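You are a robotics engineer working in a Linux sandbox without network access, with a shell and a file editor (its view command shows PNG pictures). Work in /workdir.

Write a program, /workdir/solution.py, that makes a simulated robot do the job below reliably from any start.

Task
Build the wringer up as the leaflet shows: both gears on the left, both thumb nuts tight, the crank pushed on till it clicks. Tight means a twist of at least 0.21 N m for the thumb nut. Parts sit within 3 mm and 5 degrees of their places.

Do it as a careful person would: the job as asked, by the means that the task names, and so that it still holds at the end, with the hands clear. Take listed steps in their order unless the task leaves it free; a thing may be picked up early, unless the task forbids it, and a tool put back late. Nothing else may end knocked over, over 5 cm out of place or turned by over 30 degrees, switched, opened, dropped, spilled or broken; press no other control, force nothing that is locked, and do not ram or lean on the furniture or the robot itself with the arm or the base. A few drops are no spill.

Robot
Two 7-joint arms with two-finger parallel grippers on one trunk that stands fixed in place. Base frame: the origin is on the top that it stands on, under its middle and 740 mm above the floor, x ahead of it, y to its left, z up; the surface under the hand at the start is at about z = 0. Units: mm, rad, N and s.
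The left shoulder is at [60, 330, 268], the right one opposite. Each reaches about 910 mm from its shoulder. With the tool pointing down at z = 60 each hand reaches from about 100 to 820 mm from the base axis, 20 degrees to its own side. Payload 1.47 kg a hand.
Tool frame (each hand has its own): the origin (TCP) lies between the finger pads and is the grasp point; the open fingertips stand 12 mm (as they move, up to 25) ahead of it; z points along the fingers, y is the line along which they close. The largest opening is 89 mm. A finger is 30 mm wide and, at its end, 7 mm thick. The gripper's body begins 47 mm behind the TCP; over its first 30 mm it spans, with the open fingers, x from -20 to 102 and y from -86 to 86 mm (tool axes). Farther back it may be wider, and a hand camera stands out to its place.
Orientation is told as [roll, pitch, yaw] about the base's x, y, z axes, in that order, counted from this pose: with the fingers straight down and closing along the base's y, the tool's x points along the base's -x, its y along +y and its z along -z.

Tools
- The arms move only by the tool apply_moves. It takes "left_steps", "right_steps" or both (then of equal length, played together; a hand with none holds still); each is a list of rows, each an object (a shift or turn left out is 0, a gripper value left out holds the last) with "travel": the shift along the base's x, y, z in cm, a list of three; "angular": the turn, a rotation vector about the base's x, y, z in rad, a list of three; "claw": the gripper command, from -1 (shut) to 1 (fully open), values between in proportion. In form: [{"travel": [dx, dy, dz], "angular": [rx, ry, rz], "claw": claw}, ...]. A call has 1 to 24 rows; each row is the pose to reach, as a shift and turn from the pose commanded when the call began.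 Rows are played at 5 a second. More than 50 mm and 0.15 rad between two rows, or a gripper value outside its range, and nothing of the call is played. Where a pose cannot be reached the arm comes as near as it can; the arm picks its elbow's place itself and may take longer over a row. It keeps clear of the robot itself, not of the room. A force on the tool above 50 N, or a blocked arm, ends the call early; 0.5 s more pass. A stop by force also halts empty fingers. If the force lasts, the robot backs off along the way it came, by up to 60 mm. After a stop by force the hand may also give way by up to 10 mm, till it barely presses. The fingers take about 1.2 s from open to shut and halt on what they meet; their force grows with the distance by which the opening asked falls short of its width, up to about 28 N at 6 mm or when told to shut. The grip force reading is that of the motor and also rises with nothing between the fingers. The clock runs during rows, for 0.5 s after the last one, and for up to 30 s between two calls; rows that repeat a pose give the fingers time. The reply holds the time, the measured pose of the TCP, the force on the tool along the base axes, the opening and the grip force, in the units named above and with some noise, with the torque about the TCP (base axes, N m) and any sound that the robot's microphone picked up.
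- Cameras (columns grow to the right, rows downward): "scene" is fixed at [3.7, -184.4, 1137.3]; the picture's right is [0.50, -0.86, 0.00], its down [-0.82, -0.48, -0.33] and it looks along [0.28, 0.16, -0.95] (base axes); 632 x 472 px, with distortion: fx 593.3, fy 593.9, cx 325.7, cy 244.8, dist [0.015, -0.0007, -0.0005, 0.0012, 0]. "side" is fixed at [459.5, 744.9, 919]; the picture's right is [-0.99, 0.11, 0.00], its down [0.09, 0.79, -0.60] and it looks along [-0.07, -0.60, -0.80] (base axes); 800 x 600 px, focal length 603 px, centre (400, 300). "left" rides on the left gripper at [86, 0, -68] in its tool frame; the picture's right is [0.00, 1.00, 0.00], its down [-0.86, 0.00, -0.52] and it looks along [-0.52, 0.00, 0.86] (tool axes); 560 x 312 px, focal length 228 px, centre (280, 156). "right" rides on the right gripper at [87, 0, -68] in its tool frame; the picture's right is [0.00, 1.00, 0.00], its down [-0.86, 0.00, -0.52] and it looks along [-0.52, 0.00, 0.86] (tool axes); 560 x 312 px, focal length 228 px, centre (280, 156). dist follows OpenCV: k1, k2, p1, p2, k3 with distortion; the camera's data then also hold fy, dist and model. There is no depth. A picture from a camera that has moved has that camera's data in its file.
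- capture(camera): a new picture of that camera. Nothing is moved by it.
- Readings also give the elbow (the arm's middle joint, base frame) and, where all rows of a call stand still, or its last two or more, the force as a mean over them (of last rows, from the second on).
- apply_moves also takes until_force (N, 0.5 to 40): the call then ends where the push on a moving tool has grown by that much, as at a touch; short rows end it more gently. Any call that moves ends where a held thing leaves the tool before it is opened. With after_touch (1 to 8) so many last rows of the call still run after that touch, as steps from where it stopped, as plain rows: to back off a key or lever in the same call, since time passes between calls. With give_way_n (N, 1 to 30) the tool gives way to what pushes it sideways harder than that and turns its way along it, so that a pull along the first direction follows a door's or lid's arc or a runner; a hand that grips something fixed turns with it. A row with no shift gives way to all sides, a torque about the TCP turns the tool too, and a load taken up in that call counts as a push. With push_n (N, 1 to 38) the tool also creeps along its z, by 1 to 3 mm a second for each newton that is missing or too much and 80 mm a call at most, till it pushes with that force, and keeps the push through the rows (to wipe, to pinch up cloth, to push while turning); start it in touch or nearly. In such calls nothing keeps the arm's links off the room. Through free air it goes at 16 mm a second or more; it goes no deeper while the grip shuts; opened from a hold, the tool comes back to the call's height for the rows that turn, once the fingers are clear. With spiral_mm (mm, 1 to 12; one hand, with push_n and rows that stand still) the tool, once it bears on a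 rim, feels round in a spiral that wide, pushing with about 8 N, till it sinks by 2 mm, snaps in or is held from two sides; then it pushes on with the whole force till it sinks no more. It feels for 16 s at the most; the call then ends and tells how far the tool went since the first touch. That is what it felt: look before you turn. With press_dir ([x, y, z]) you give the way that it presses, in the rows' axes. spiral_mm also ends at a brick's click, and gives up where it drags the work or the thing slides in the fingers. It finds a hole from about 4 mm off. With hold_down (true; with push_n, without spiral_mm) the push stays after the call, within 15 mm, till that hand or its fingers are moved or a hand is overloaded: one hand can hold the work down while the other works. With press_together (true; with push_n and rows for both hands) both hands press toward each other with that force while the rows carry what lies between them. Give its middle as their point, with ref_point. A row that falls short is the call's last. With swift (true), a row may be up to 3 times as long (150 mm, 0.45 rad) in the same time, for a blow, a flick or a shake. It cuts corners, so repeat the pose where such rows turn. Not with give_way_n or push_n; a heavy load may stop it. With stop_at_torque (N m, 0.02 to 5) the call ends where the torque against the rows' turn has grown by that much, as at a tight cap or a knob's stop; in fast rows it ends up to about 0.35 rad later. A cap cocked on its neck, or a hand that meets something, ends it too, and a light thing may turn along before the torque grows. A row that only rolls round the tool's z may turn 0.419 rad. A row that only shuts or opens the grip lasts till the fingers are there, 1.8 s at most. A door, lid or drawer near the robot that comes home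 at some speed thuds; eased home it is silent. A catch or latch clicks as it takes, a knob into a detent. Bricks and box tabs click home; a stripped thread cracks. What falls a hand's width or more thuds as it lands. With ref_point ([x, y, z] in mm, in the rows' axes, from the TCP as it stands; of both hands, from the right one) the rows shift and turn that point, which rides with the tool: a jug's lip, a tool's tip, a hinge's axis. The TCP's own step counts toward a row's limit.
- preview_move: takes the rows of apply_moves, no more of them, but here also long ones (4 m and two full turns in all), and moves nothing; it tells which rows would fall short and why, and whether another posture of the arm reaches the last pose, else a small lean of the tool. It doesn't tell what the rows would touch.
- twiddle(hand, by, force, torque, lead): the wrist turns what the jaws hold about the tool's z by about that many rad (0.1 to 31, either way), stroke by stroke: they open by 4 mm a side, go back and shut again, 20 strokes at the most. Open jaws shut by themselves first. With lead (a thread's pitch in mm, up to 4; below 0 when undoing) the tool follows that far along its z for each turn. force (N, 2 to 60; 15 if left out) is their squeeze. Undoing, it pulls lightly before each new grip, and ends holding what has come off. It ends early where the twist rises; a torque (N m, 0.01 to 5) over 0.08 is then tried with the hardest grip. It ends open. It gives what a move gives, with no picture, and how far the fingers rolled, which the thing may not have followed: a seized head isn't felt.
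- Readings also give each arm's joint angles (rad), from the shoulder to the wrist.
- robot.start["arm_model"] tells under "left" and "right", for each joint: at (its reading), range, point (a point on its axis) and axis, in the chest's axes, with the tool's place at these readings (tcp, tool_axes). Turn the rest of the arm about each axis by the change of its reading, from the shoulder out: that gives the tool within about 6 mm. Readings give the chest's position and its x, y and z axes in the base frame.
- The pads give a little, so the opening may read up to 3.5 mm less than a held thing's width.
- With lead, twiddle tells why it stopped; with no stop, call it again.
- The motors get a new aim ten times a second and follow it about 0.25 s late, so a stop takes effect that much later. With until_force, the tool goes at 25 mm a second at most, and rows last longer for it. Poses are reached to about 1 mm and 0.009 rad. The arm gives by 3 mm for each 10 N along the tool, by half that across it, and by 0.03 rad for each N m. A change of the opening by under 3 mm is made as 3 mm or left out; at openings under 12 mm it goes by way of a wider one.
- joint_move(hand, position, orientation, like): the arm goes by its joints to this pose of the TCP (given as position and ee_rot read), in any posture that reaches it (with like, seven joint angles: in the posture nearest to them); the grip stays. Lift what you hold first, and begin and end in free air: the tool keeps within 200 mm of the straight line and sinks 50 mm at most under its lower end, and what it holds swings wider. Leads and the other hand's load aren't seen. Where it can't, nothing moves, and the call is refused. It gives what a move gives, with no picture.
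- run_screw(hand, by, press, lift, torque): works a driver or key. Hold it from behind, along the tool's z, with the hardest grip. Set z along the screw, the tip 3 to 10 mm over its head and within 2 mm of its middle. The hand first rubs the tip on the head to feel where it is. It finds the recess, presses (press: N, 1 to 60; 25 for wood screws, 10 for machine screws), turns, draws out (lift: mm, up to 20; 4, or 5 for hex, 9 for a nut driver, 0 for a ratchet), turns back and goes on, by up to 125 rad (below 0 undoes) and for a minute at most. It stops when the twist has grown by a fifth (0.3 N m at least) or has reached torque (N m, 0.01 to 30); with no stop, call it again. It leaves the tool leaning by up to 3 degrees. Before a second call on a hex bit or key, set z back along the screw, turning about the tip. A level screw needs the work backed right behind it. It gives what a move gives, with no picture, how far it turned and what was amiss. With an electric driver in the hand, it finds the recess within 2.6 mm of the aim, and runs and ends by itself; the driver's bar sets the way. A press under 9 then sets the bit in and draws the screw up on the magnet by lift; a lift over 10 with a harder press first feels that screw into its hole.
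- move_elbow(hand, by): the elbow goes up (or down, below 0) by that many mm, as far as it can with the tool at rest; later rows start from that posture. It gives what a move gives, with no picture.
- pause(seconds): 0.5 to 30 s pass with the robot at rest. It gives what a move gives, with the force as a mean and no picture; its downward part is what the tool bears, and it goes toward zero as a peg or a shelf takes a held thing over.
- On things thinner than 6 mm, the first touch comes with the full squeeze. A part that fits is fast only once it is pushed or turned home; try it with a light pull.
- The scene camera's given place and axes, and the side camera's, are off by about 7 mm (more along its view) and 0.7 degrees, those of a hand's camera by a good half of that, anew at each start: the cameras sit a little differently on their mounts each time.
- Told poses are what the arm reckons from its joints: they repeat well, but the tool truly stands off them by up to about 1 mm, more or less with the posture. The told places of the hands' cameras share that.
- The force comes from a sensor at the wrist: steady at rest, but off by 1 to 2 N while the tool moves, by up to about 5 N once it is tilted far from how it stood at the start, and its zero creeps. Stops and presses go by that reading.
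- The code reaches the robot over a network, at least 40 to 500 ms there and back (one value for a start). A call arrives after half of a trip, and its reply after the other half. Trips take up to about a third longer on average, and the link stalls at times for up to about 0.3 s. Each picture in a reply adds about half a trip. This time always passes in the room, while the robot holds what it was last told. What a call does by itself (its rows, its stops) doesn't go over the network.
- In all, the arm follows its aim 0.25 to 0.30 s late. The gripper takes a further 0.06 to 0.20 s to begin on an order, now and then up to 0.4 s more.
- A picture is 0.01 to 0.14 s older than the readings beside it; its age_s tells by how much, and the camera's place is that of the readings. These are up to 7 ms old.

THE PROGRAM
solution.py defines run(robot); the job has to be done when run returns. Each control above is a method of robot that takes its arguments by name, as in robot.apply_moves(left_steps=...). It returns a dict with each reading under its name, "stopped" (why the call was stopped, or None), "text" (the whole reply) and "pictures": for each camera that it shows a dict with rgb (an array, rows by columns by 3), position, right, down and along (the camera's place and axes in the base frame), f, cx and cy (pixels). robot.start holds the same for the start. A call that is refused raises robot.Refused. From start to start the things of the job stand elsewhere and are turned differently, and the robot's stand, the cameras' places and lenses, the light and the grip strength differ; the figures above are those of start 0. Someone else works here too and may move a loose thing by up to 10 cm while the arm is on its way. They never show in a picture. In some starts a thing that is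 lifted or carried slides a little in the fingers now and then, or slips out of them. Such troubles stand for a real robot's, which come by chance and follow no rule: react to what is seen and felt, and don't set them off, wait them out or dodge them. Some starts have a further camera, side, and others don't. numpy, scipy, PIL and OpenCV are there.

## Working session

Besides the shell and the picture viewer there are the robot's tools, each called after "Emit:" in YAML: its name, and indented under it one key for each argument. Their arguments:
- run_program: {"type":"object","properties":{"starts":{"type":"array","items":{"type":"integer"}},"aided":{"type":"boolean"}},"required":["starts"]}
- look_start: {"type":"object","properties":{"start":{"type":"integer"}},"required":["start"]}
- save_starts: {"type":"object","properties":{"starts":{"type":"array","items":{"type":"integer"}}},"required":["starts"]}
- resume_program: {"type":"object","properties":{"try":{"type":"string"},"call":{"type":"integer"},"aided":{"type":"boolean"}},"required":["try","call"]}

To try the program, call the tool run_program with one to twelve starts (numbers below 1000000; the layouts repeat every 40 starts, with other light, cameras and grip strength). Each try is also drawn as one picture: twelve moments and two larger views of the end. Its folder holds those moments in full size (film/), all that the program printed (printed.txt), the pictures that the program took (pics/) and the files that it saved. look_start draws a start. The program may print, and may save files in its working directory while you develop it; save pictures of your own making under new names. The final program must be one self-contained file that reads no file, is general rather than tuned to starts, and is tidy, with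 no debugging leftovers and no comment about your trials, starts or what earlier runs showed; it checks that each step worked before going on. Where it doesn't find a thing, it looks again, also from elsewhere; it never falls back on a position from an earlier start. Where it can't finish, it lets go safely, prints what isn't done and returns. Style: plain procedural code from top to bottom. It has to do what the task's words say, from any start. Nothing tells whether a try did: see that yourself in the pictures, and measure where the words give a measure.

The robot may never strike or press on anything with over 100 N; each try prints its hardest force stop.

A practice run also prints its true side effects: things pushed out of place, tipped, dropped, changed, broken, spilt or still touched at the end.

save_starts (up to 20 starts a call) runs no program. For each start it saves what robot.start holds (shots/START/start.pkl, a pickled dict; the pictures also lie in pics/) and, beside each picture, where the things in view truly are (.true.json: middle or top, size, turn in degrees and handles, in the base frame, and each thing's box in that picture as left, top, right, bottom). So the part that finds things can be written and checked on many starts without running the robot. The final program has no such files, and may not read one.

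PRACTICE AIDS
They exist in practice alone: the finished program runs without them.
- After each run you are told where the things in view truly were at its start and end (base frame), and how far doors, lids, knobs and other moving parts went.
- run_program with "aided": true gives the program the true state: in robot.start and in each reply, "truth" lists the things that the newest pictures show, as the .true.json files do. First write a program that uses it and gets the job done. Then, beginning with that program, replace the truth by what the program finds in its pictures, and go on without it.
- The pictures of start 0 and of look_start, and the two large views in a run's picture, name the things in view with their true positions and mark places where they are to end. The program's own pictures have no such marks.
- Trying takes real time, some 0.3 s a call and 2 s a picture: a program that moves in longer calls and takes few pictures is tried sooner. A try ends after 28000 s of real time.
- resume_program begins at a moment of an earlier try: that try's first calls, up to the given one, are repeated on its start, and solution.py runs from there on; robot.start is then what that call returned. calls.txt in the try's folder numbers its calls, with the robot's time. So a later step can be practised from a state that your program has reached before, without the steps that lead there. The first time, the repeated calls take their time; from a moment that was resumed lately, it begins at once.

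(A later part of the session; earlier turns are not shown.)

Emit:
run_program:
  starts: [259,260,261,262,263,264,265,266,267,268,269,270]

```text
start 259: the program ran to its end; ended at 2748 s after 1148 calls; force stops 0; side effects: none; picture: runs/049_start259/film.png
truly, at the start (base frame, mm): drip pan middle [408.0, -314.0, 10.0], turned -78.0 degrees; bearing fork middle [281.0, -255.0, 25.0], turned 11.0 degrees; bearing fork middle [240.0, -348.0, 25.0], turned -124.0 degrees; driven roller middle [249.0, 311.0, 30.0], turned -180.0 degrees; top roller middle [323.0, 319.0, 30.0], turned -180.0 degrees; pressure block middle [194.0, -50.0, 11.0], turned 110.0 degrees; pressure block middle [121.0, -118.0, 11.0], turned 150.0 degrees; pressure spring middle [660.0, -260.0, 9.0], turned 122.0 degrees; pressure spring middle [442.0, -82.0, 9.0], turned 172.0 degrees; top bar middle [530.0, -335.0, 17.0], turned -90.0 degrees; feed board middle [403.0, 316.0, 16.0], turned -85.0 degrees; feed board middle [477.0, 319.0, 16.0], turned -93.0 degrees; thumb nut middle [257.0, -430.0, 7.0], turned 164.0 degrees; thumb nut middle [300.0, -382.0, 7.0], turned 90.0 degrees; crank handle middle [606.0, 362.0, 12.0], turned 23.0 degrees; leaflet middle [636.0, 63.0, 133.0], turned -91.0 degrees
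truly, at the end (base frame, mm): drip pan middle [340.0, 0.0, 20.0], turned -90.0 degrees; bearing fork middle [340.0, 110.0, 101.0], turned 90.0 degrees; bearing fork middle [341.0, -110.0, 101.0], turned 90.0 degrees; driven roller middle [341.0, -5.0, 88.0], turned -180.0 degrees; top roller middle [341.0, 3.0, 124.0], turned 180.0 degrees; pressure block middle [339.0, 110.0, 141.0], turned 90.0 degrees; pressure block middle [340.0, -110.0, 141.0], turned -90.0 degrees; pressure spring middle [338.0, 109.0, 150.0], turned 121.0 degrees; pressure spring middle [339.0, -110.0, 150.0], turned 144.0 degrees; top bar middle [340.0, 1.0, 166.0], turned -90.0 degrees; feed board middle [282.0, 0.0, 92.0], turned -90.0 degrees; feed board middle [398.0, -1.0, 92.0], turned -90.0 degrees; thumb nut middle [360.0, 110.0, 178.0], turned -140.0 degrees; thumb nut middle [360.0, -110.0, 178.0], turned -134.0 degrees; crank handle middle [341.0, -162.0, 54.0], turned 1.0 degrees; milk hopper middle [445.0, 695.0, 34.0], turned -90.0 degrees
right bearing fork: the bearing fork left the left hand
left thumb nut: the thumb nut left the right hand
left thumb nut: the left thumb nut is upside down
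far feed board: the feed board left the left hand
crank: the crank left the left hand

start 260: the program ran to its end; ended at 2895 s after 1179 calls; force stops 1, the hardest at 50 N; side effects: none; picture: runs/049_start260/film.png
truly, at the start (base frame, mm): drip pan middle [376.0, -234.0, 10.0], turned -91.0 degrees; bearing fork middle [257.0, -330.0, 25.0], turned 180.0 degrees; bearing fork middle [157.0, -62.0, 25.0], turned 31.0 degrees; driven roller middle [199.0, 411.0, 30.0], turned -180.0 degrees; top roller middle [273.0, 419.0, 30.0], turned -180.0 degrees; pressure block middle [457.0, 5.0, 11.0], turned -106.0 degrees; pressure block middle [85.0, -224.0, 11.0], turned -89.0 degrees; pressure spring middle [187.0, -12.0, 9.0], turned 99.0 degrees; pressure spring middle [83.0, -32.0, 9.0], turned 116.0 degrees; top bar middle [479.0, -229.0, 17.0], turned -93.0 degrees; feed board middle [347.0, 451.0, 16.0], turned -88.0 degrees; feed board middle [445.0, 463.0, 16.0], turned -85.0 degrees; thumb nut middle [114.0, -177.0, 7.0], turned -51.0 degrees; thumb nut middle [277.0, -162.0, 7.0], turned 87.0 degrees; crank handle middle [595.0, 414.0, 12.0], turned -36.0 degrees; leaflet middle [594.0, 128.0, 133.0], turned -91.0 degrees
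truly, at the end (base frame, mm): drip pan middle [290.0, 101.0, 20.0], turned -90.0 degrees; bearing fork middle [290.0, -11.0, 101.0], turned -90.0 degrees; bearing fork middle [290.0, 209.0, 101.0], turned 90.0 degrees; driven roller middle [290.0, 95.0, 88.0], turned 0.0 degrees; top roller middle [290.0, 104.0, 124.0], turned 0.0 degrees; pressure block middle [290.0, 209.0, 141.0], turned -90.0 degrees; pressure block middle [290.0, -11.0, 141.0], turned -90.0 degrees; pressure spring middle [289.0, 210.0, 151.0], turned -140.0 degrees; pressure spring middle [289.0, -10.0, 150.0], turned 5.0 degrees; top bar middle [290.0, 101.0, 166.0], turned -90.0 degrees; feed board middle [347.0, 100.0, 92.0], turned -90.0 degrees; feed board middle [232.0, 100.0, 92.0], turned -90.0 degrees; thumb nut middle [310.0, -10.0, 178.0], turned -67.0 degrees; thumb nut middle [310.0, 210.0, 178.0], turned 107.0 degrees; crank handle middle [291.0, -62.0, 54.0], turned 179.0 degrees; milk hopper middle [395.0, 795.0, 34.0], turned -90.0 degrees
right spring: the left hand does not reach down with the pressure spring
right spring: the pressure spring left the left hand
right spring: the pressure spring left the left hand
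right spring: the pressure spring does not lie as it was seen
right spring: the pressure spring does not lie as it was seen
right spring: the pressure spring does not lie as it was seen
crank: the crank left the right hand

start 261: the program ran to its end; ended at 2131 s after 865 calls; force stops 0; side effects: none; picture: runs/049_start261/film.png
truly, at the start (base frame, mm): drip pan middle [419.0, -415.0, 10.0], turned -79.0 degrees; bearing fork middle [214.0, -83.0, 25.0], turned 107.0 degrees; bearing fork middle [259.0, -464.0, 25.0], turned 59.0 degrees; driven roller middle [249.0, 261.0, 30.0], turned -180.0 degrees; top roller middle [323.0, 269.0, 30.0], turned -180.0 degrees; pressure block middle [105.0, -433.0, 11.0], turned -93.0 degrees; pressure block middle [276.0, -281.0, 11.0], turned 92.0 degrees; pressure spring middle [323.0, -503.0, 9.0], turned -88.0 degrees; pressure spring middle [105.0, -171.0, 9.0], turned -128.0 degrees; top bar middle [530.0, -385.0, 17.0], turned -90.0 degrees; feed board middle [396.0, 281.0, 16.0], turned -95.0 degrees; feed board middle [482.0, 275.0, 16.0], turned -90.0 degrees; thumb nut middle [323.0, -382.0, 7.0], turned -100.0 degrees; thumb nut middle [241.0, -335.0, 7.0], turned 134.0 degrees; crank handle middle [604.0, 274.0, 12.0], turned 4.0 degrees; leaflet middle [631.0, -17.0, 133.0], turned -94.0 degrees
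truly, at the end (base frame, mm): drip pan middle [340.0, -49.0, 20.0], turned -90.0 degrees; bearing fork middle [340.0, 60.0, 101.0], turned 90.0 degrees; bearing fork middle [341.0, -160.0, 101.0], turned 90.0 degrees; driven roller middle [341.0, -54.0, 88.0], turned -180.0 degrees; top roller middle [341.0, -46.0, 124.0], turned 180.0 degrees; pressure block middle [340.0, -160.0, 141.0], turned -90.0 degrees; pressure block middle [339.0, 60.0, 141.0], turned 90.0 degrees; pressure spring middle [338.0, -160.0, 150.0], turned -61.0 degrees; pressure spring middle [338.0, 60.0, 150.0], turned -67.0 degrees; top bar middle [341.0, -49.0, 166.0], turned -90.0 degrees; feed board middle [398.0, -50.0, 92.0], turned -90.0 degrees; feed board middle [283.0, -49.0, 92.0], turned -90.0 degrees; thumb nut middle [360.0, -160.0, 178.0], turned -84.0 degrees; thumb nut middle [360.0, 60.0, 178.0], turned -175.0 degrees; crank handle middle [341.0, -211.0, 54.0], turned 1.0 degrees; milk hopper middle [445.0, 645.0, 34.0], turned -90.0 degrees

start 262: the program ran to its end; ended at 2087 s after 862 calls; force stops 0; side effects: none; picture: runs/049_start262/film.png
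truly, at the start (base frame, mm): drip pan middle [384.0, -268.0, 10.0], turned 83.0 degrees; bearing fork middle [292.0, -145.0, 25.0], turned 76.0 degrees; bearing fork middle [229.0, -171.0, 25.0], turned -120.0 degrees; driven roller middle [199.0, 361.0, 30.0], turned -180.0 degrees; top roller middle [273.0, 369.0, 30.0], turned -180.0 degrees; pressure block middle [145.0, -246.0, 11.0], turned -67.0 degrees; pressure block middle [152.0, -53.0, 11.0], turned 104.0 degrees; pressure spring middle [150.0, 156.0, 9.0], turned -160.0 degrees; pressure spring middle [200.0, -266.0, 9.0], turned 46.0 degrees; top bar middle [480.0, -285.0, 17.0], turned -90.0 degrees; feed board middle [346.0, 370.0, 16.0], turned -96.0 degrees; feed board middle [432.0, 375.0, 16.0], turned -90.0 degrees; thumb nut middle [256.0, -313.0, 7.0], turned 62.0 degrees; thumb nut middle [187.0, -362.0, 7.0], turned -152.0 degrees; crank handle middle [572.0, 369.0, 12.0], turned 15.0 degrees; leaflet middle [571.0, 89.0, 133.0], turned -91.0 degrees
truly, at the end (base frame, mm): drip pan middle [291.0, 51.0, 20.0], turned 90.0 degrees; bearing fork middle [289.0, 160.0, 101.0], turned 90.0 degrees; bearing fork middle [290.0, -60.0, 101.0], turned -90.0 degrees; driven roller middle [290.0, 45.0, 88.0], turned 0.0 degrees; top roller middle [290.0, 53.0, 124.0], turned -180.0 degrees; pressure block middle [290.0, -60.0, 141.0], turned -90.0 degrees; pressure block middle [290.0, 160.0, 141.0], turned 90.0 degrees; pressure spring middle [291.0, 160.0, 150.0], turned 166.0 degrees; pressure spring middle [289.0, -60.0, 150.0], turned 109.0 degrees; top bar middle [290.0, 51.0, 166.0], turned -90.0 degrees; feed board middle [347.0, 49.0, 92.0], turned -90.0 degrees; feed board middle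 [233.0, 50.0, 92.0], turned -90.0 degrees; thumb nut middle [310.0, 160.0, 178.0], turned 86.0 degrees; thumb nut middle [310.0, -60.0, 178.0], turned 138.0 degrees; crank handle middle [290.0, -112.0, 54.0], turned 179.0 degrees; milk hopper middle [395.0, 745.0, 34.0], turned -90.0 degrees

start 263: the program ran to its end; ended at 2184 s after 947 calls; force stops 0; side effects: none; picture: runs/049_start263/film.png
truly, at the start (base frame, mm): drip pan middle [423.0, -555.0, 10.0], turned -102.0 degrees; bearing fork middle [370.0, -693.0, 25.0], turned -156.0 degrees; bearing fork middle [461.0, -307.0, 25.0], turned -99.0 degrees; driven roller middle [249.0, 61.0, 30.0], turned -180.0 degrees; top roller middle [323.0, 69.0, 30.0], turned -180.0 degrees; pressure block middle [195.0, -406.0, 11.0], turned -72.0 degrees; pressure block middle [327.0, -471.0, 11.0], turned -94.0 degrees; pressure spring middle [258.0, -545.0, 9.0], turned 175.0 degrees; pressure spring middle [479.0, -692.0, 9.0], turned -85.0 degrees; top bar middle [536.0, -595.0, 17.0], turned -89.0 degrees; feed board middle [398.0, 45.0, 16.0], turned -89.0 degrees; feed board middle [480.0, 72.0, 16.0], turned -86.0 degrees; thumb nut middle [127.0, -621.0, 7.0], turned 91.0 degrees; thumb nut middle [301.0, -666.0, 7.0], turned -160.0 degrees; crank handle middle [669.0, 55.0, 12.0], turned 1.0 degrees
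truly, at the end (base frame, mm): drip pan middle [340.0, -249.0, 20.0], turned -90.0 degrees; bearing fork middle [341.0, -360.0, 101.0], turned -90.0 degrees; bearing fork middle [340.0, -140.0, 101.0], turned -90.0 degrees; driven roller middle [341.0, -254.0, 88.0], turned 0.0 degrees; top roller middle [341.0, -246.0, 124.0], turned 180.0 degrees; pressure block middle [340.0, -360.0, 141.0], turned -90.0 degrees; pressure block middle [340.0, -140.0, 141.0], turned -90.0 degrees; pressure spring middle [339.0, -360.0, 151.0], turned -157.0 degrees; pressure spring middle [339.0, -141.0, 151.0], turned -83.0 degrees; top bar middle [341.0, -249.0, 166.0], turned -90.0 degrees; feed board middle [282.0, -250.0, 92.0], turned -90.0 degrees; feed board middle [398.0, -250.0, 92.0], turned -90.0 degrees; thumb nut middle [360.0, -360.0, 178.0], turned 135.0 degrees; thumb nut middle [360.0, -140.0, 178.0], turned -78.0 degrees; crank handle middle [342.0, -411.0, 54.0], turned 2.0 degrees; cream spout middle [448.0, 622.0, 24.0], turned -20.0 degrees
left pressure block: the pressure block left the right hand
right pressure block: no clear way for the left arm
right pressure block: no clear way for the left arm
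far feed board: the feed board left the right hand

start 264: the program ran to its end; ended at 2405 s after 1102 calls; force stops 0; side effects: none; picture: runs/049_start264/film.png
truly, at the start (base frame, mm): drip pan middle [346.0, -226.0, 10.0], turned -87.0 degrees; bearing fork middle [137.0, 6.0, 25.0], turned -11.0 degrees; bearing fork middle [458.0, -53.0, 25.0], turned 71.0 degrees; driven roller middle [249.0, 361.0, 30.0], turned -180.0 degrees; top roller middle [323.0, 369.0, 30.0], turned -180.0 degrees; pressure block middle [203.0, 103.0, 11.0], turned -113.0 degrees; pressure block middle [163.0, -144.0, 11.0], turned -81.0 degrees; pressure spring middle [239.0, -192.0, 9.0], turned 161.0 degrees; pressure spring middle [408.0, -417.0, 9.0], turned -40.0 degrees; top bar middle [530.0, -285.0, 17.0], turned -90.0 degrees; feed board middle [390.0, 401.0, 16.0], turned -92.0 degrees; feed board middle [484.0, 374.0, 16.0], turned -93.0 degrees; thumb nut middle [348.0, -383.0, 7.0], turned 179.0 degrees; thumb nut middle [197.0, -378.0, 7.0], turned -35.0 degrees; crank handle middle [636.0, 377.0, 12.0], turned 13.0 degrees; leaflet middle [635.0, 86.0, 133.0], turned -93.0 degrees
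truly, at the end (base frame, mm): drip pan middle [340.0, 51.0, 20.0], turned -90.0 degrees; bearing fork middle [340.0, -60.0, 101.0], turned -90.0 degrees; bearing fork middle [340.0, 160.0, 101.0], turned 90.0 degrees; driven roller middle [340.0, 45.0, 88.0], turned -180.0 degrees; top roller middle [340.0, 53.0, 124.0], turned -180.0 degrees; pressure block middle [340.0, -60.0, 141.0], turned -90.0 degrees; pressure block middle [339.0, 160.0, 141.0], turned -90.0 degrees; pressure spring middle [338.0, 159.0, 150.0], turned -139.0 degrees; pressure spring middle [338.0, -60.0, 150.0], turned -40.0 degrees; top bar middle [340.0, 51.0, 166.0], turned -90.0 degrees; feed board middle [398.0, 49.0, 92.0], turned -90.0 degrees; feed board middle [282.0, 50.0, 92.0], turned -90.0 degrees; thumb nut middle [360.0, 160.0, 178.0], turned -124.0 degrees; thumb nut middle [360.0, -60.0, 178.0], turned -73.0 degrees; crank handle middle [342.0, -112.0, 54.0], turned 1.0 degrees; milk hopper middle [445.0, 745.0, 34.0], turned -90.0 degrees
right thumb nut: the left hand does not reach the thumb nut
right thumb nut: the right thumb nut is not in its place
right thumb nut: the right thumb nut is upside down

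start 265: the program ran to its end; ended at 1890 s after 932 calls; force stops 0; side effects: none; picture: runs/049_start265/film.png
truly, at the start (base frame, mm): drip pan middle [387.0, -582.0, 10.0], turned -91.0 degrees; bearing fork middle [229.0, -340.0, 25.0], turned 122.0 degrees; bearing fork middle [354.0, -450.0, 25.0], turned 125.0 degrees; driven roller middle [249.0, 61.0, 30.0], turned -180.0 degrees; top roller middle [323.0, 69.0, 30.0], turned -180.0 degrees; pressure block middle [188.0, -511.0, 11.0], turned -120.0 degrees; pressure block middle [129.0, -625.0, 11.0], turned -41.0 degrees; pressure spring middle [481.0, -332.0, 9.0], turned 67.0 degrees; pressure spring middle [238.0, -389.0, 9.0], turned 44.0 degrees; top bar middle [530.0, -585.0, 17.0], turned -90.0 degrees; feed board middle [399.0, 76.0, 16.0], turned -93.0 degrees; feed board middle [482.0, 79.0, 16.0], turned -88.0 degrees; thumb nut middle [183.0, -571.0, 7.0], turned -80.0 degrees; thumb nut middle [266.0, -646.0, 7.0], turned 32.0 degrees; crank handle middle [617.0, 75.0, 12.0], turned -16.0 degrees; leaflet middle [644.0, -206.0, 133.0], turned -88.0 degrees
truly, at the end (base frame, mm): drip pan middle [340.0, -249.0, 20.0], turned -90.0 degrees; bearing fork middle [340.0, -141.0, 101.0], turned 90.0 degrees; bearing fork middle [340.0, -360.0, 101.0], turned 90.0 degrees; driven roller middle [341.0, -255.0, 88.0], turned 0.0 degrees; top roller middle [340.0, -247.0, 124.0], turned 180.0 degrees; pressure block middle [340.0, -361.0, 141.0], turned -90.0 degrees; pressure block middle [339.0, -141.0, 141.0], turned 90.0 degrees; pressure spring middle [339.0, -141.0, 151.0], turned 67.0 degrees; pressure spring middle [338.0, -361.0, 150.0], turned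 69.0 degrees; top bar middle [341.0, -250.0, 166.0], turned -90.0 degrees; feed board middle [398.0, -250.0, 92.0], turned -90.0 degrees; feed board middle [282.0, -250.0, 92.0], turned -90.0 degrees; thumb nut middle [360.0, -360.0, 178.0], turned -32.0 degrees; thumb nut middle [360.0, -140.0, 178.0], turned 121.0 degrees; crank handle middle [341.0, -412.0, 54.0], turned 4.0 degrees; cream spout middle [449.0, 621.0, 24.0], turned -20.0 degrees
right spring: the pressure spring left the right hand

start 266: the program ran to its end; ended at 1891 s after 953 calls; force stops 0; side effects: none; picture: runs/049_start266/film.png
truly, at the start (base frame, mm): drip pan middle [200.0, -300.0, 10.0], turned 87.0 degrees; bearing fork middle [494.0, -26.0, 25.0], turned 85.0 degrees; bearing fork middle [193.0, -26.0, 25.0], turned 5.0 degrees; driven roller middle [249.0, 361.0, 30.0], turned -180.0 degrees; top roller middle [323.0, 369.0, 30.0], turned -180.0 degrees; pressure block middle [121.0, -153.0, 11.0], turned 119.0 degrees; pressure block middle [83.0, -81.0, 11.0], turned -57.0 degrees; pressure spring middle [288.0, -95.0, 9.0], turned -167.0 degrees; pressure spring middle [349.0, -176.0, 9.0], turned 4.0 degrees; top bar middle [527.0, -294.0, 17.0], turned -90.0 degrees; feed board middle [394.0, 368.0, 16.0], turned -83.0 degrees; feed board middle [489.0, 417.0, 16.0], turned -85.0 degrees; thumb nut middle [430.0, -179.0, 7.0], turned -91.0 degrees; thumb nut middle [401.0, -399.0, 7.0], turned 91.0 degrees; crank handle middle [606.0, 373.0, 12.0], turned -36.0 degrees; leaflet middle [644.0, 69.0, 133.0], turned -91.0 degrees
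truly, at the end (base frame, mm): drip pan middle [340.0, 50.0, 20.0], turned 90.0 degrees; bearing fork middle [340.0, 160.0, 101.0], turned 90.0 degrees; bearing fork middle [341.0, -60.0, 101.0], turned -90.0 degrees; driven roller middle [341.0, 45.0, 88.0], turned -180.0 degrees; top roller middle [340.0, 53.0, 124.0], turned 0.0 degrees; pressure block middle [339.0, 160.0, 141.0], turned 90.0 degrees; pressure block middle [340.0, -60.0, 141.0], turned -90.0 degrees; pressure spring middle [339.0, -61.0, 151.0], turned -76.0 degrees; pressure spring middle [339.0, 159.0, 151.0], turned 67.0 degrees; top bar middle [340.0, 51.0, 166.0], turned -90.0 degrees; feed board middle [282.0, 50.0, 92.0], turned -90.0 degrees; feed board middle [397.0, 50.0, 92.0], turned -90.0 degrees; thumb nut middle [360.0, 160.0, 178.0], turned -64.0 degrees; thumb nut middle [360.0, -60.0, 178.0], turned 111.0 degrees; crank handle middle [341.0, -112.0, 54.0], turned 175.0 degrees; milk hopper middle [445.0, 745.0, 34.0], turned -90.0 degrees
left pressure block: the pressure block left the left hand
left spring: the pressure spring does not lie as it was seen
crank: the crank left the left hand

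start 267: the program ran to its end; ended at 2045 s after 1013 calls; force stops 0; side effects: none; picture: runs/049_start267/film.png
truly, at the start (base frame, mm): drip pan middle [282.0, -102.0, 10.0], turned -178.0 degrees; bearing fork middle [124.0, 194.0, 25.0], turned 63.0 degrees; bearing fork middle [306.0, -312.0, 25.0], turned -3.0 degrees; driven roller middle [199.0, 411.0, 30.0], turned -180.0 degrees; top roller middle [273.0, 419.0, 30.0], turned -180.0 degrees; pressure block middle [167.0, -295.0, 11.0], turned -152.0 degrees; pressure block middle [190.0, -354.0, 11.0], turned 145.0 degrees; pressure spring middle [184.0, 16.0, 9.0], turned -39.0 degrees; pressure spring middle [69.0, -247.0, 9.0], turned 123.0 degrees; top bar middle [480.0, -235.0, 17.0], turned -90.0 degrees; feed board middle [330.0, 422.0, 14.0], turned -90.0 degrees; feed board middle [442.0, 432.0, 16.0], turned -85.0 degrees; thumb nut middle [352.0, -185.0, 7.0], turned -3.0 degrees; thumb nut middle [263.0, -262.0, 7.0], turned 104.0 degrees; crank handle middle [559.0, 462.0, 12.0], turned -18.0 degrees; leaflet middle [602.0, 157.0, 133.0], turned -91.0 degrees
truly, at the end (base frame, mm): drip pan middle [290.0, 99.0, 20.0], turned -90.0 degrees; bearing fork middle [290.0, 210.0, 101.0], turned 90.0 degrees; bearing fork middle [290.0, -10.0, 101.0], turned 90.0 degrees; driven roller middle [291.0, 96.0, 88.0], turned 0.0 degrees; top roller middle [290.0, 104.0, 124.0], turned 0.0 degrees; pressure block middle [290.0, -10.0, 141.0], turned -90.0 degrees; pressure block middle [289.0, 210.0, 141.0], turned 90.0 degrees; pressure spring middle [289.0, 209.0, 151.0], turned 22.0 degrees; pressure spring middle [289.0, -10.0, 150.0], turned -42.0 degrees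; top bar middle [290.0, 101.0, 166.0], turned -90.0 degrees; feed board middle [348.0, 99.0, 92.0], turned -90.0 degrees; feed board middle [232.0, 101.0, 92.0], turned -90.0 degrees; thumb nut middle [310.0, 210.0, 178.0], turned 33.0 degrees; thumb nut middle [310.0, -10.0, 178.0], turned 93.0 degrees; crank handle middle [291.0, -61.0, 54.0], turned 159.0 degrees; milk hopper middle [395.0, 795.0, 34.0], turned -90.0 degrees
left thumb nut: the thumb nut does not lie as it was seen
far feed board: the feed board was not caught

start 268: the program ran to its end; ended at 1921 s after 999 calls; force stops 0; side effects: none; picture: runs/049_start268/film.png
truly, at the start (base frame, mm): drip pan middle [423.0, -563.0, 10.0], turned -81.0 degrees; bearing fork middle [281.0, -672.0, 25.0], turned 81.0 degrees; bearing fork middle [137.0, -607.0, 25.0], turned 29.0 degrees; driven roller middle [249.0, 61.0, 30.0], turned -180.0 degrees; top roller middle [323.0, 69.0, 30.0], turned -180.0 degrees; pressure block middle [499.0, -293.0, 11.0], turned 92.0 degrees; pressure block middle [441.0, -707.0, 11.0], turned 67.0 degrees; pressure spring middle [211.0, -467.0, 9.0], turned 86.0 degrees; pressure spring middle [256.0, -438.0, 9.0], turned -165.0 degrees; top bar middle [530.0, -585.0, 17.0], turned -90.0 degrees; feed board middle [396.0, 108.0, 16.0], turned -91.0 degrees; feed board middle [482.0, 75.0, 16.0], turned -90.0 degrees; thumb nut middle [230.0, -579.0, 7.0], turned -178.0 degrees; thumb nut middle [168.0, -713.0, 7.0], turned 76.0 degrees; crank handle middle [587.0, 119.0, 12.0], turned -26.0 degrees
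truly, at the end (base frame, mm): drip pan middle [340.0, -251.0, 20.0], turned -90.0 degrees; bearing fork middle [341.0, -140.0, 101.0], turned 90.0 degrees; bearing fork middle [340.0, -360.0, 101.0], turned 90.0 degrees; driven roller middle [341.0, -255.0, 88.0], turned 0.0 degrees; top roller middle [341.0, -246.0, 124.0], turned 180.0 degrees; pressure block middle [340.0, -360.0, 141.0], turned -90.0 degrees; pressure block middle [340.0, -140.0, 141.0], turned 90.0 degrees; pressure spring middle [339.0, -361.0, 150.0], turned 113.0 degrees; pressure spring middle [339.0, -140.0, 151.0], turned 106.0 degrees; top bar middle [341.0, -249.0, 166.0], turned -90.0 degrees; feed board middle [283.0, -250.0, 92.0], turned -90.0 degrees; feed board middle [398.0, -249.0, 92.0], turned -90.0 degrees; thumb nut middle [360.0, -360.0, 178.0], turned -128.0 degrees; thumb nut middle [360.0, -140.0, 178.0], turned 169.0 degrees; crank handle middle [341.0, -412.0, 54.0], turned 3.0 degrees; cream spout middle [448.0, 622.0, 24.0], turned -20.0 degrees
near feed board: the feed board left the left hand
far feed board: the feed board left the left hand

start 269: the program ran to its end; ended at 2203 s after 1006 calls; force stops 0; side effects: none; picture: runs/049_start269/film.png
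truly, at the start (base frame, mm): drip pan middle [405.0, -332.0, 10.0], turned -89.0 degrees; bearing fork middle [389.0, -104.0, 25.0], turned 127.0 degrees; bearing fork middle [86.0, -189.0, 25.0], turned -97.0 degrees; driven roller middle [249.0, 361.0, 30.0], turned -180.0 degrees; top roller middle [323.0, 369.0, 30.0], turned -180.0 degrees; pressure block middle [233.0, -24.0, 11.0], turned 138.0 degrees; pressure block middle [176.0, -227.0, 11.0], turned -135.0 degrees; pressure spring middle [170.0, -135.0, 9.0], turned 82.0 degrees; pressure spring middle [464.0, -33.0, 9.0], turned 4.0 degrees; top bar middle [530.0, -285.0, 17.0], turned -90.0 degrees; feed board middle [401.0, 376.0, 16.0], turned -98.0 degrees; feed board middle [496.0, 339.0, 16.0], turned -92.0 degrees; thumb nut middle [217.0, -306.0, 7.0], turned -79.0 degrees; thumb nut middle [244.0, -380.0, 7.0], turned -148.0 degrees; crank handle middle [634.0, 379.0, 12.0], turned 19.0 degrees; leaflet middle [646.0, 66.0, 133.0], turned -90.0 degrees
truly, at the end (base frame, mm): drip pan middle [340.0, 51.0, 20.0], turned -90.0 degrees; bearing fork middle [341.0, -60.0, 101.0], turned 90.0 degrees; bearing fork middle [340.0, 160.0, 101.0], turned -90.0 degrees; driven roller middle [341.0, 45.0, 88.0], turned -180.0 degrees; top roller middle [340.0, 54.0, 124.0], turned 0.0 degrees; pressure block middle [340.0, -60.0, 141.0], turned 90.0 degrees; pressure block middle [339.0, 160.0, 141.0], turned -90.0 degrees; pressure spring middle [339.0, -60.0, 150.0], turned 144.0 degrees; pressure spring middle [338.0, 160.0, 151.0], turned 33.0 degrees; top bar middle [340.0, 51.0, 166.0], turned -90.0 degrees; feed board middle [398.0, 50.0, 92.0], turned -90.0 degrees; feed board middle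 [282.0, 51.0, 92.0], turned -90.0 degrees; thumb nut middle [360.0, 160.0, 178.0], turned -55.0 degrees; thumb nut middle [360.0, -60.0, 178.0], turned -158.0 degrees; crank handle middle [341.0, -112.0, 54.0], turned 179.0 degrees; milk hopper middle [445.0, 745.0, 34.0], turned -90.0 degrees
left pressure block: the pressure block left the left hand

start 270: the program ran to its end; ended at 2043 s after 950 calls; force stops 0; side effects: none; picture: runs/049_start270/film.png
truly, at the start (base frame, mm): drip pan middle [346.0, -230.0, 10.0], turned 92.0 degrees; bearing fork middle [95.0, 56.0, 25.0], turned 18.0 degrees; bearing fork middle [35.0, -215.0, 25.0], turned 6.0 degrees; driven roller middle [199.0, 411.0, 30.0], turned -180.0 degrees; top roller middle [273.0, 419.0, 30.0], turned -180.0 degrees; pressure block middle [97.0, -41.0, 11.0], turned -71.0 degrees; pressure block middle [420.0, -254.0, 11.0], turned -14.0 degrees; pressure spring middle [230.0, -290.0, 9.0], turned -67.0 degrees; pressure spring middle [333.0, -383.0, 9.0], turned 178.0 degrees; top bar middle [480.0, -235.0, 17.0], turned -90.0 degrees; feed board middle [358.0, 419.0, 16.0], turned -88.0 degrees; feed board middle [434.0, 435.0, 16.0], turned -88.0 degrees; thumb nut middle [211.0, -234.0, 7.0], turned -63.0 degrees; thumb nut middle [141.0, -247.0, 7.0], turned 74.0 degrees; crank handle middle [540.0, 439.0, 12.0], turned 17.0 degrees; leaflet middle [581.0, 143.0, 133.0], turned -88.0 degrees
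truly, at the end (base frame, mm): drip pan middle [291.0, 100.0, 20.0], turned 90.0 degrees; bearing fork middle [290.0, -10.0, 101.0], turned 90.0 degrees; bearing fork middle [290.0, 210.0, 101.0], turned -90.0 degrees; driven roller middle [291.0, 95.0, 88.0], turned 0.0 degrees; top roller middle [290.0, 104.0, 124.0], turned 0.0 degrees; pressure block middle [290.0, -10.0, 141.0], turned -90.0 degrees; pressure block middle [290.0, 210.0, 141.0], turned 90.0 degrees; pressure spring middle [290.0, -10.0, 150.0], turned -7.0 degrees; top bar middle [290.0, 101.0, 166.0], turned -90.0 degrees; feed board middle [348.0, 99.0, 92.0], turned -90.0 degrees; feed board middle [232.0, 100.0, 92.0], turned -90.0 degrees; thumb nut middle [310.0, 210.0, 178.0], turned -36.0 degrees; thumb nut middle [310.0, -10.0, 178.0], turned 85.0 degrees; crank handle middle [291.0, -62.0, 54.0], turned 179.0 degrees; milk hopper middle [395.0, 795.0, 34.0], turned -90.0 degrees
right thumb nut: the left hand does not reach the thumb nut
near feed board: the feed board left the left hand
```

```bash
cd /workdir; cmp solution.py sol_049.py && echo same; cat t_spring.py; ls runs/049_start270 runs/049_start270/film; ls runs/049_start270/pics | tail -5
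```

```text
same
import sys, glob, json, cv2, numpy as np
rows = []
for arg in sys.argv[1:]:
    run, x, y = arg.split(':'); seat = np.array([float(x), float(y), 148.])
    fs = sorted((f for f in glob.glob(f'runs/{run}/pics/*.json') if 'left' in f or 'right' in f), key=lambda f: int(f.split('/')[-1].split('_')[0]))
    got = []
    for f in fs[::-1]:
        c = json.load(open(f)); d = seat - c['position']; z = d @ c['along']
        if z < 60: continue
        u, v = c['f'] * (d @ c['right']) / z + c['cx'], c['f'] * (d @ c['down']) / z + c['cy']
        r = int(45 * c['f'] / z)
        if r < u < 560 - r and r < v < 312 - r and z < 420:
            im = cv2.imread(f[:-4] + 'png')[int(v) - r:int(v) + r, int(u) - r:int(u) + r]
            im = cv2.resize(im, (200, 200), interpolation=cv2.INTER_CUBIC)
            m = im[75:125, 75:125].astype(int)
            if ((m[..., 0] > m[..., 2] + 25) & (m[..., 0] > m[..., 1] + 12)).mean() < 0.08: continue
            cv2.putText(im, run[-3:] + ' ' + f.split('/')[-1][:-5], (2, 12), 0, 0.45, (0, 255, 255)); got.append(im)
        if len(got) == 6: break
    rows.append(np.hstack(got + [np.zeros((200, 200, 3), np.uint8)] * (6 - len(got))))
cv2.imwrite('v/a.png', np.vstack(rows))
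runs/049_start270:
calls.txt
film
film.png
pics
printed.txt
solution.py

runs/049_start270/film:
00_0s.png
01_42s.png
02_117s.png
03_194s.png
04_287s.png
05_452s.png
06_636s.png
07_970s.png
08_1138s.png
09_1355s.png
10_1755s.png
11_2043s.png
984_right.png
988_left.json
988_left.png
989_right.json
989_right.png
```

View /workdir/runs/049_start270/film.png

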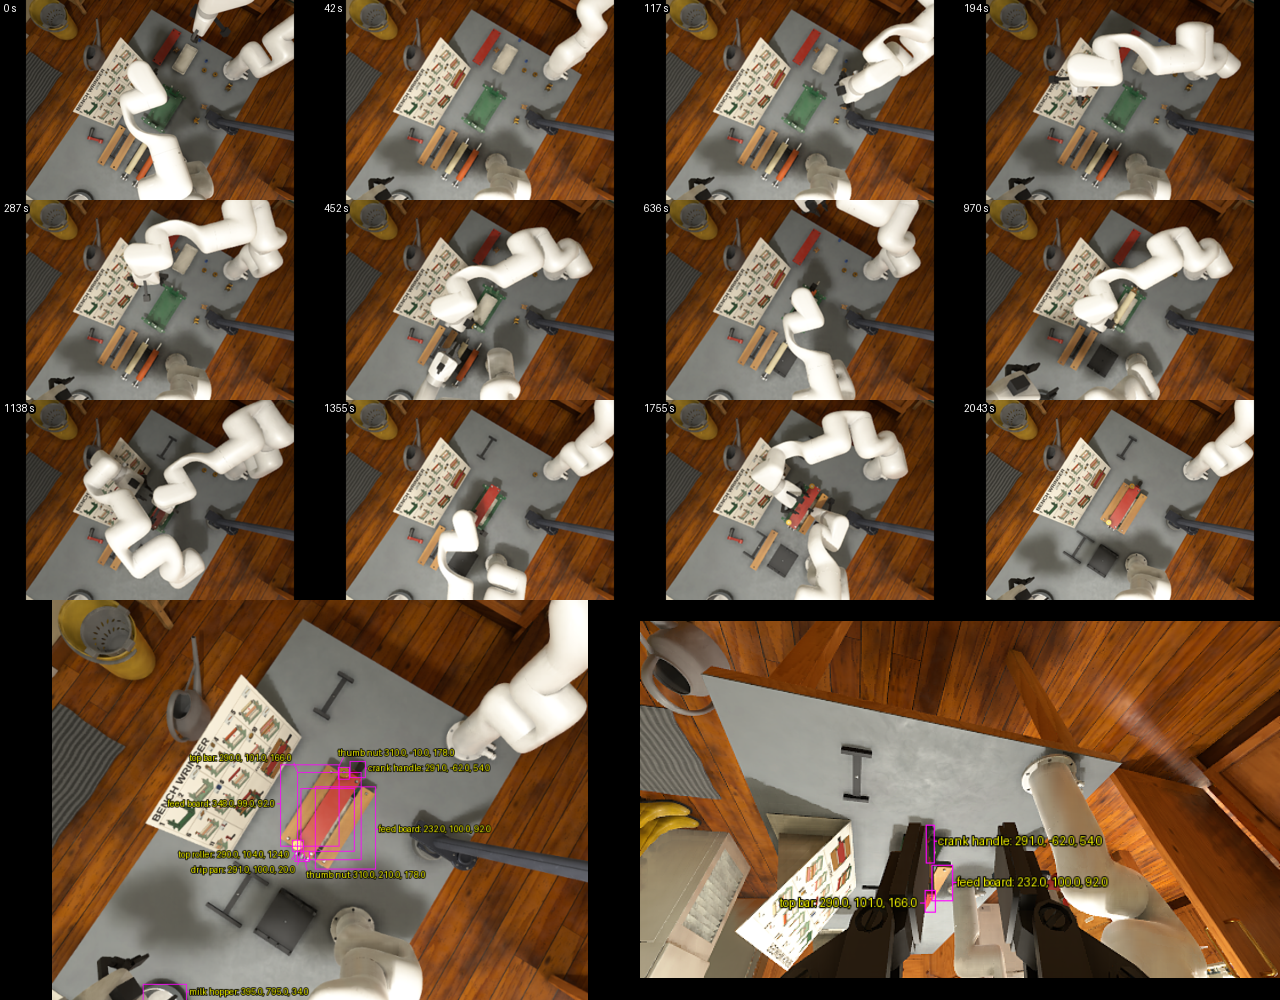

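View /workdir/runs/049_start267/film.png

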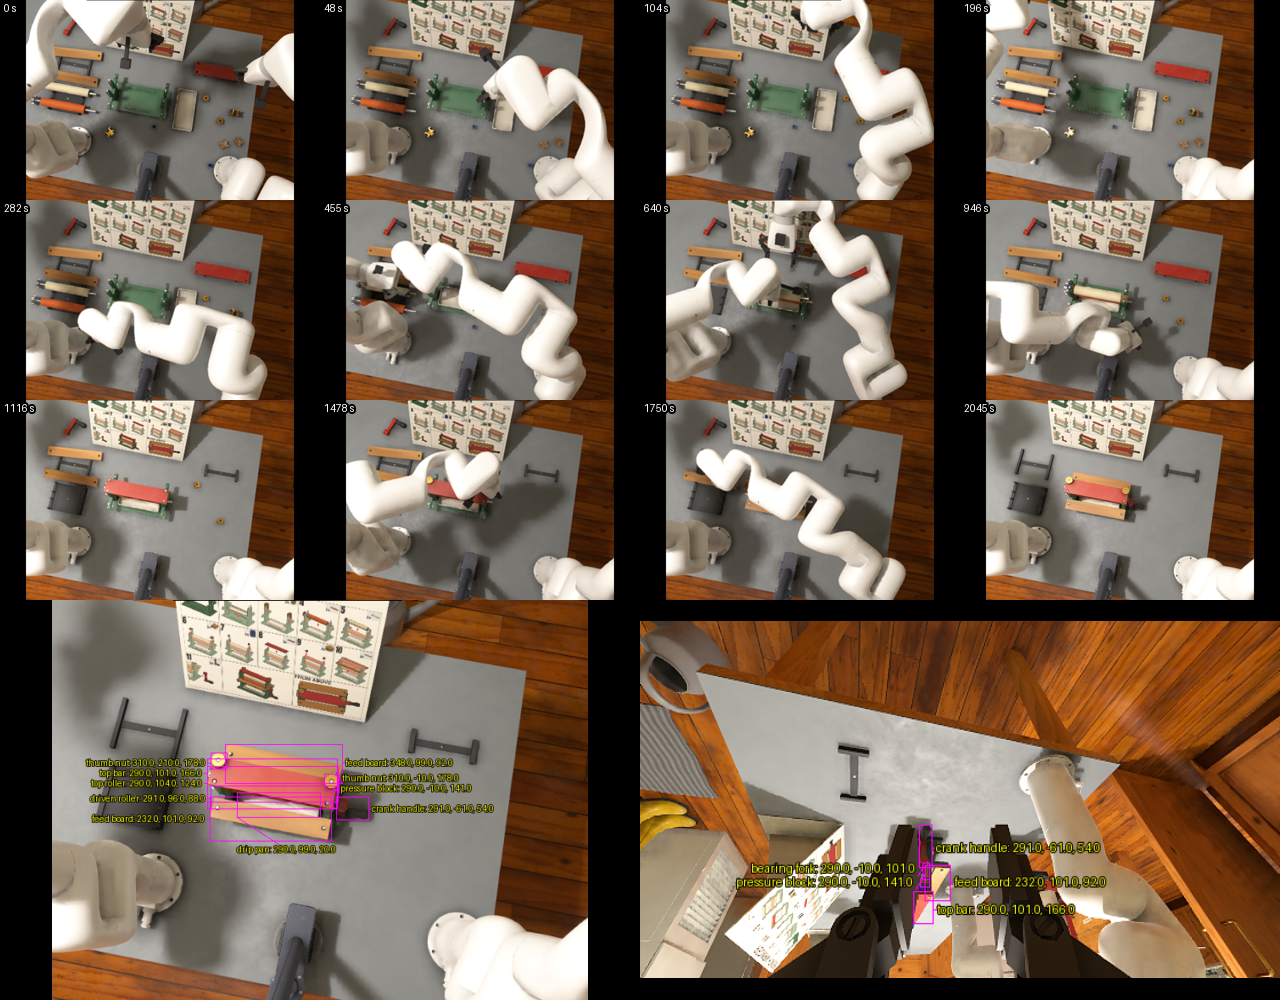

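```bash
cd /workdir && python3 t_spring.py 049_start270:290:210 049_start270:290:-10 && head -c 1500 runs/049_start260/calls.txt; echo; grep -n -i -E "twiddle" runs/049_start260/calls.txt | cut -c1-260; grep -n -i -E "force|click|snap|thud" runs/049_start260/calls.txt | grep -v until_force | head -20 | cut -c1-260; ls runs/049_start267/pics | sort -n | tail -12
```

```text
1 4.5 s joint_move
2 9.4 s joint_move
3 14.0 s joint_move
4 15.5 s pause
5 15.9 s capture
6 18.8 s joint_move
7 20.2 s pause
8 20.7 s capture
9 24.5 s joint_move
10 25.9 s pause
11 26.4 s capture
12 29.4 s joint_move
13 30.9 s pause
14 31.3 s capture
15 35.2 s joint_move
16 39.6 s joint_move
17 41.1 s pause
18 41.5 s capture
19 44.4 s joint_move
20 45.8 s pause
21 46.2 s capture
22 49.9 s joint_move
23 51.4 s pause
24 51.8 s capture
25 55.8 s joint_move
26 57.2 s pause
27 57.6 s capture
28 61.4 s joint_move
29 77.9 s joint_move
30 79.4 s pause
31 79.8 s capture
32 85.2 s joint_move
33 86.7 s pause
34 87.1 s capture
35 94.6 s joint_move
36 96.0 s pause
37 96.5 s capture
38 99.5 s joint_move
39 105.2 s joint_move
40 106.6 s pause
41 107.0 s capture
42 110.8 s joint_move
43 112.3 s pause
44 112.8 s capture
45 116.5 s joint_move
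46 121.3 s joint_move
47 123.8 s joint_move
48 125.3 s pause
49 125.7 s capture
50 130.4 s joint_move
51 131.8 s pause
52 132.3 s capture
53 135.0 s joint_move
54 137.3 s joint_move
55 138.7 s pause
56 139.1 s capture
57 144.4 s joint_move
58 145.9 s pause
59 146.3 s capture
60 150.5 s joint_move
61 152.0 s pause
62 152.4 s capture
63 155.4 s joint_move
64 157.4 s joint_move
65 168.7 s joint_move
66 170.2 s pause
67 170.6 s capture
68 174.5 s joint_move
69 176.0 s pause
70 176.4 s capture
71 183.1 s joint_move
72 186.5 s joint_move
73 188.0 s pause
74 188.4 s capture
75 192.8 s joint_move
76 196.4 s joint_move
77 200.0 s joint_move
78 201.4 s pause
79 201
865:865 1977.3 s twiddle
867:867 2041.0 s twiddle
869:869 2076.2 s twiddle
906:906 2211.1 s twiddle
908:908 2274.6 s twiddle
910:910 2312.8 s twiddle
1050_left.json
1050_left.png
1051_right.json
1051_right.png
1063_left.json
1063_left.png
1064_right.json
1064_right.png
1068_left.json
1068_left.png
1069_right.json
1069_right.png
```

View /workdir/v/a.png

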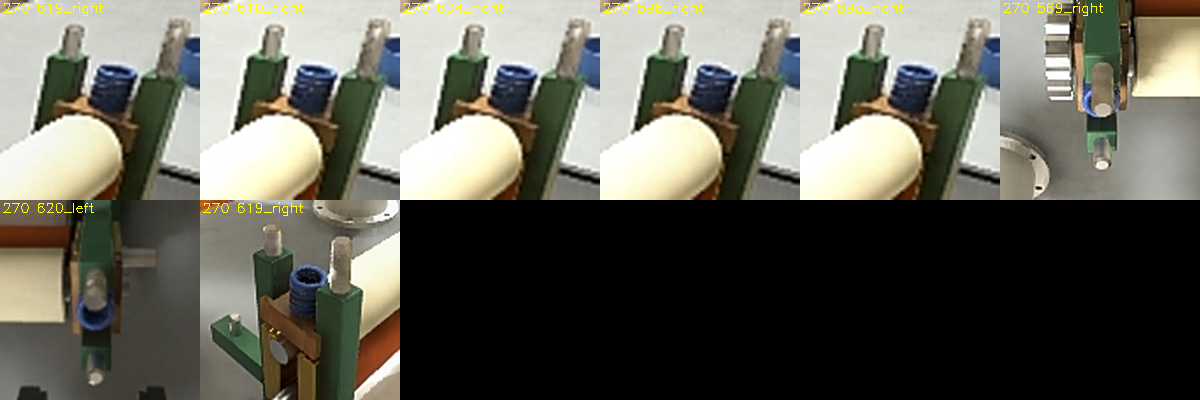

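```bash
cd /workdir && cat runs/049_start260/printed.txt; awk '$0 !~ /(joint_move|pause|capture|apply_moves|twiddle)$/' runs/049_start260/calls.txt | head -40; python3 - <<'EOF'
import cv2, numpy as np
d='runs/049_start267/pics/'
ims=[cv2.imread(d+n+'.png') for n in ('1063_left','1064_right','1068_left','1069_right')]
cv2.imwrite('v/b.png', np.vstack([np.hstack(ims[:2]), np.hstack(ims[2:])]))
EOF
```

```text
right spring: the left hand does not reach down with the pressure spring
right spring: the pressure spring left the left hand
right spring: the pressure spring left the left hand
right spring: the pressure spring does not lie as it was seen
right spring: the pressure spring does not lie as it was seen
right spring: the pressure spring does not lie as it was seen
crank: the crank left the right hand
```

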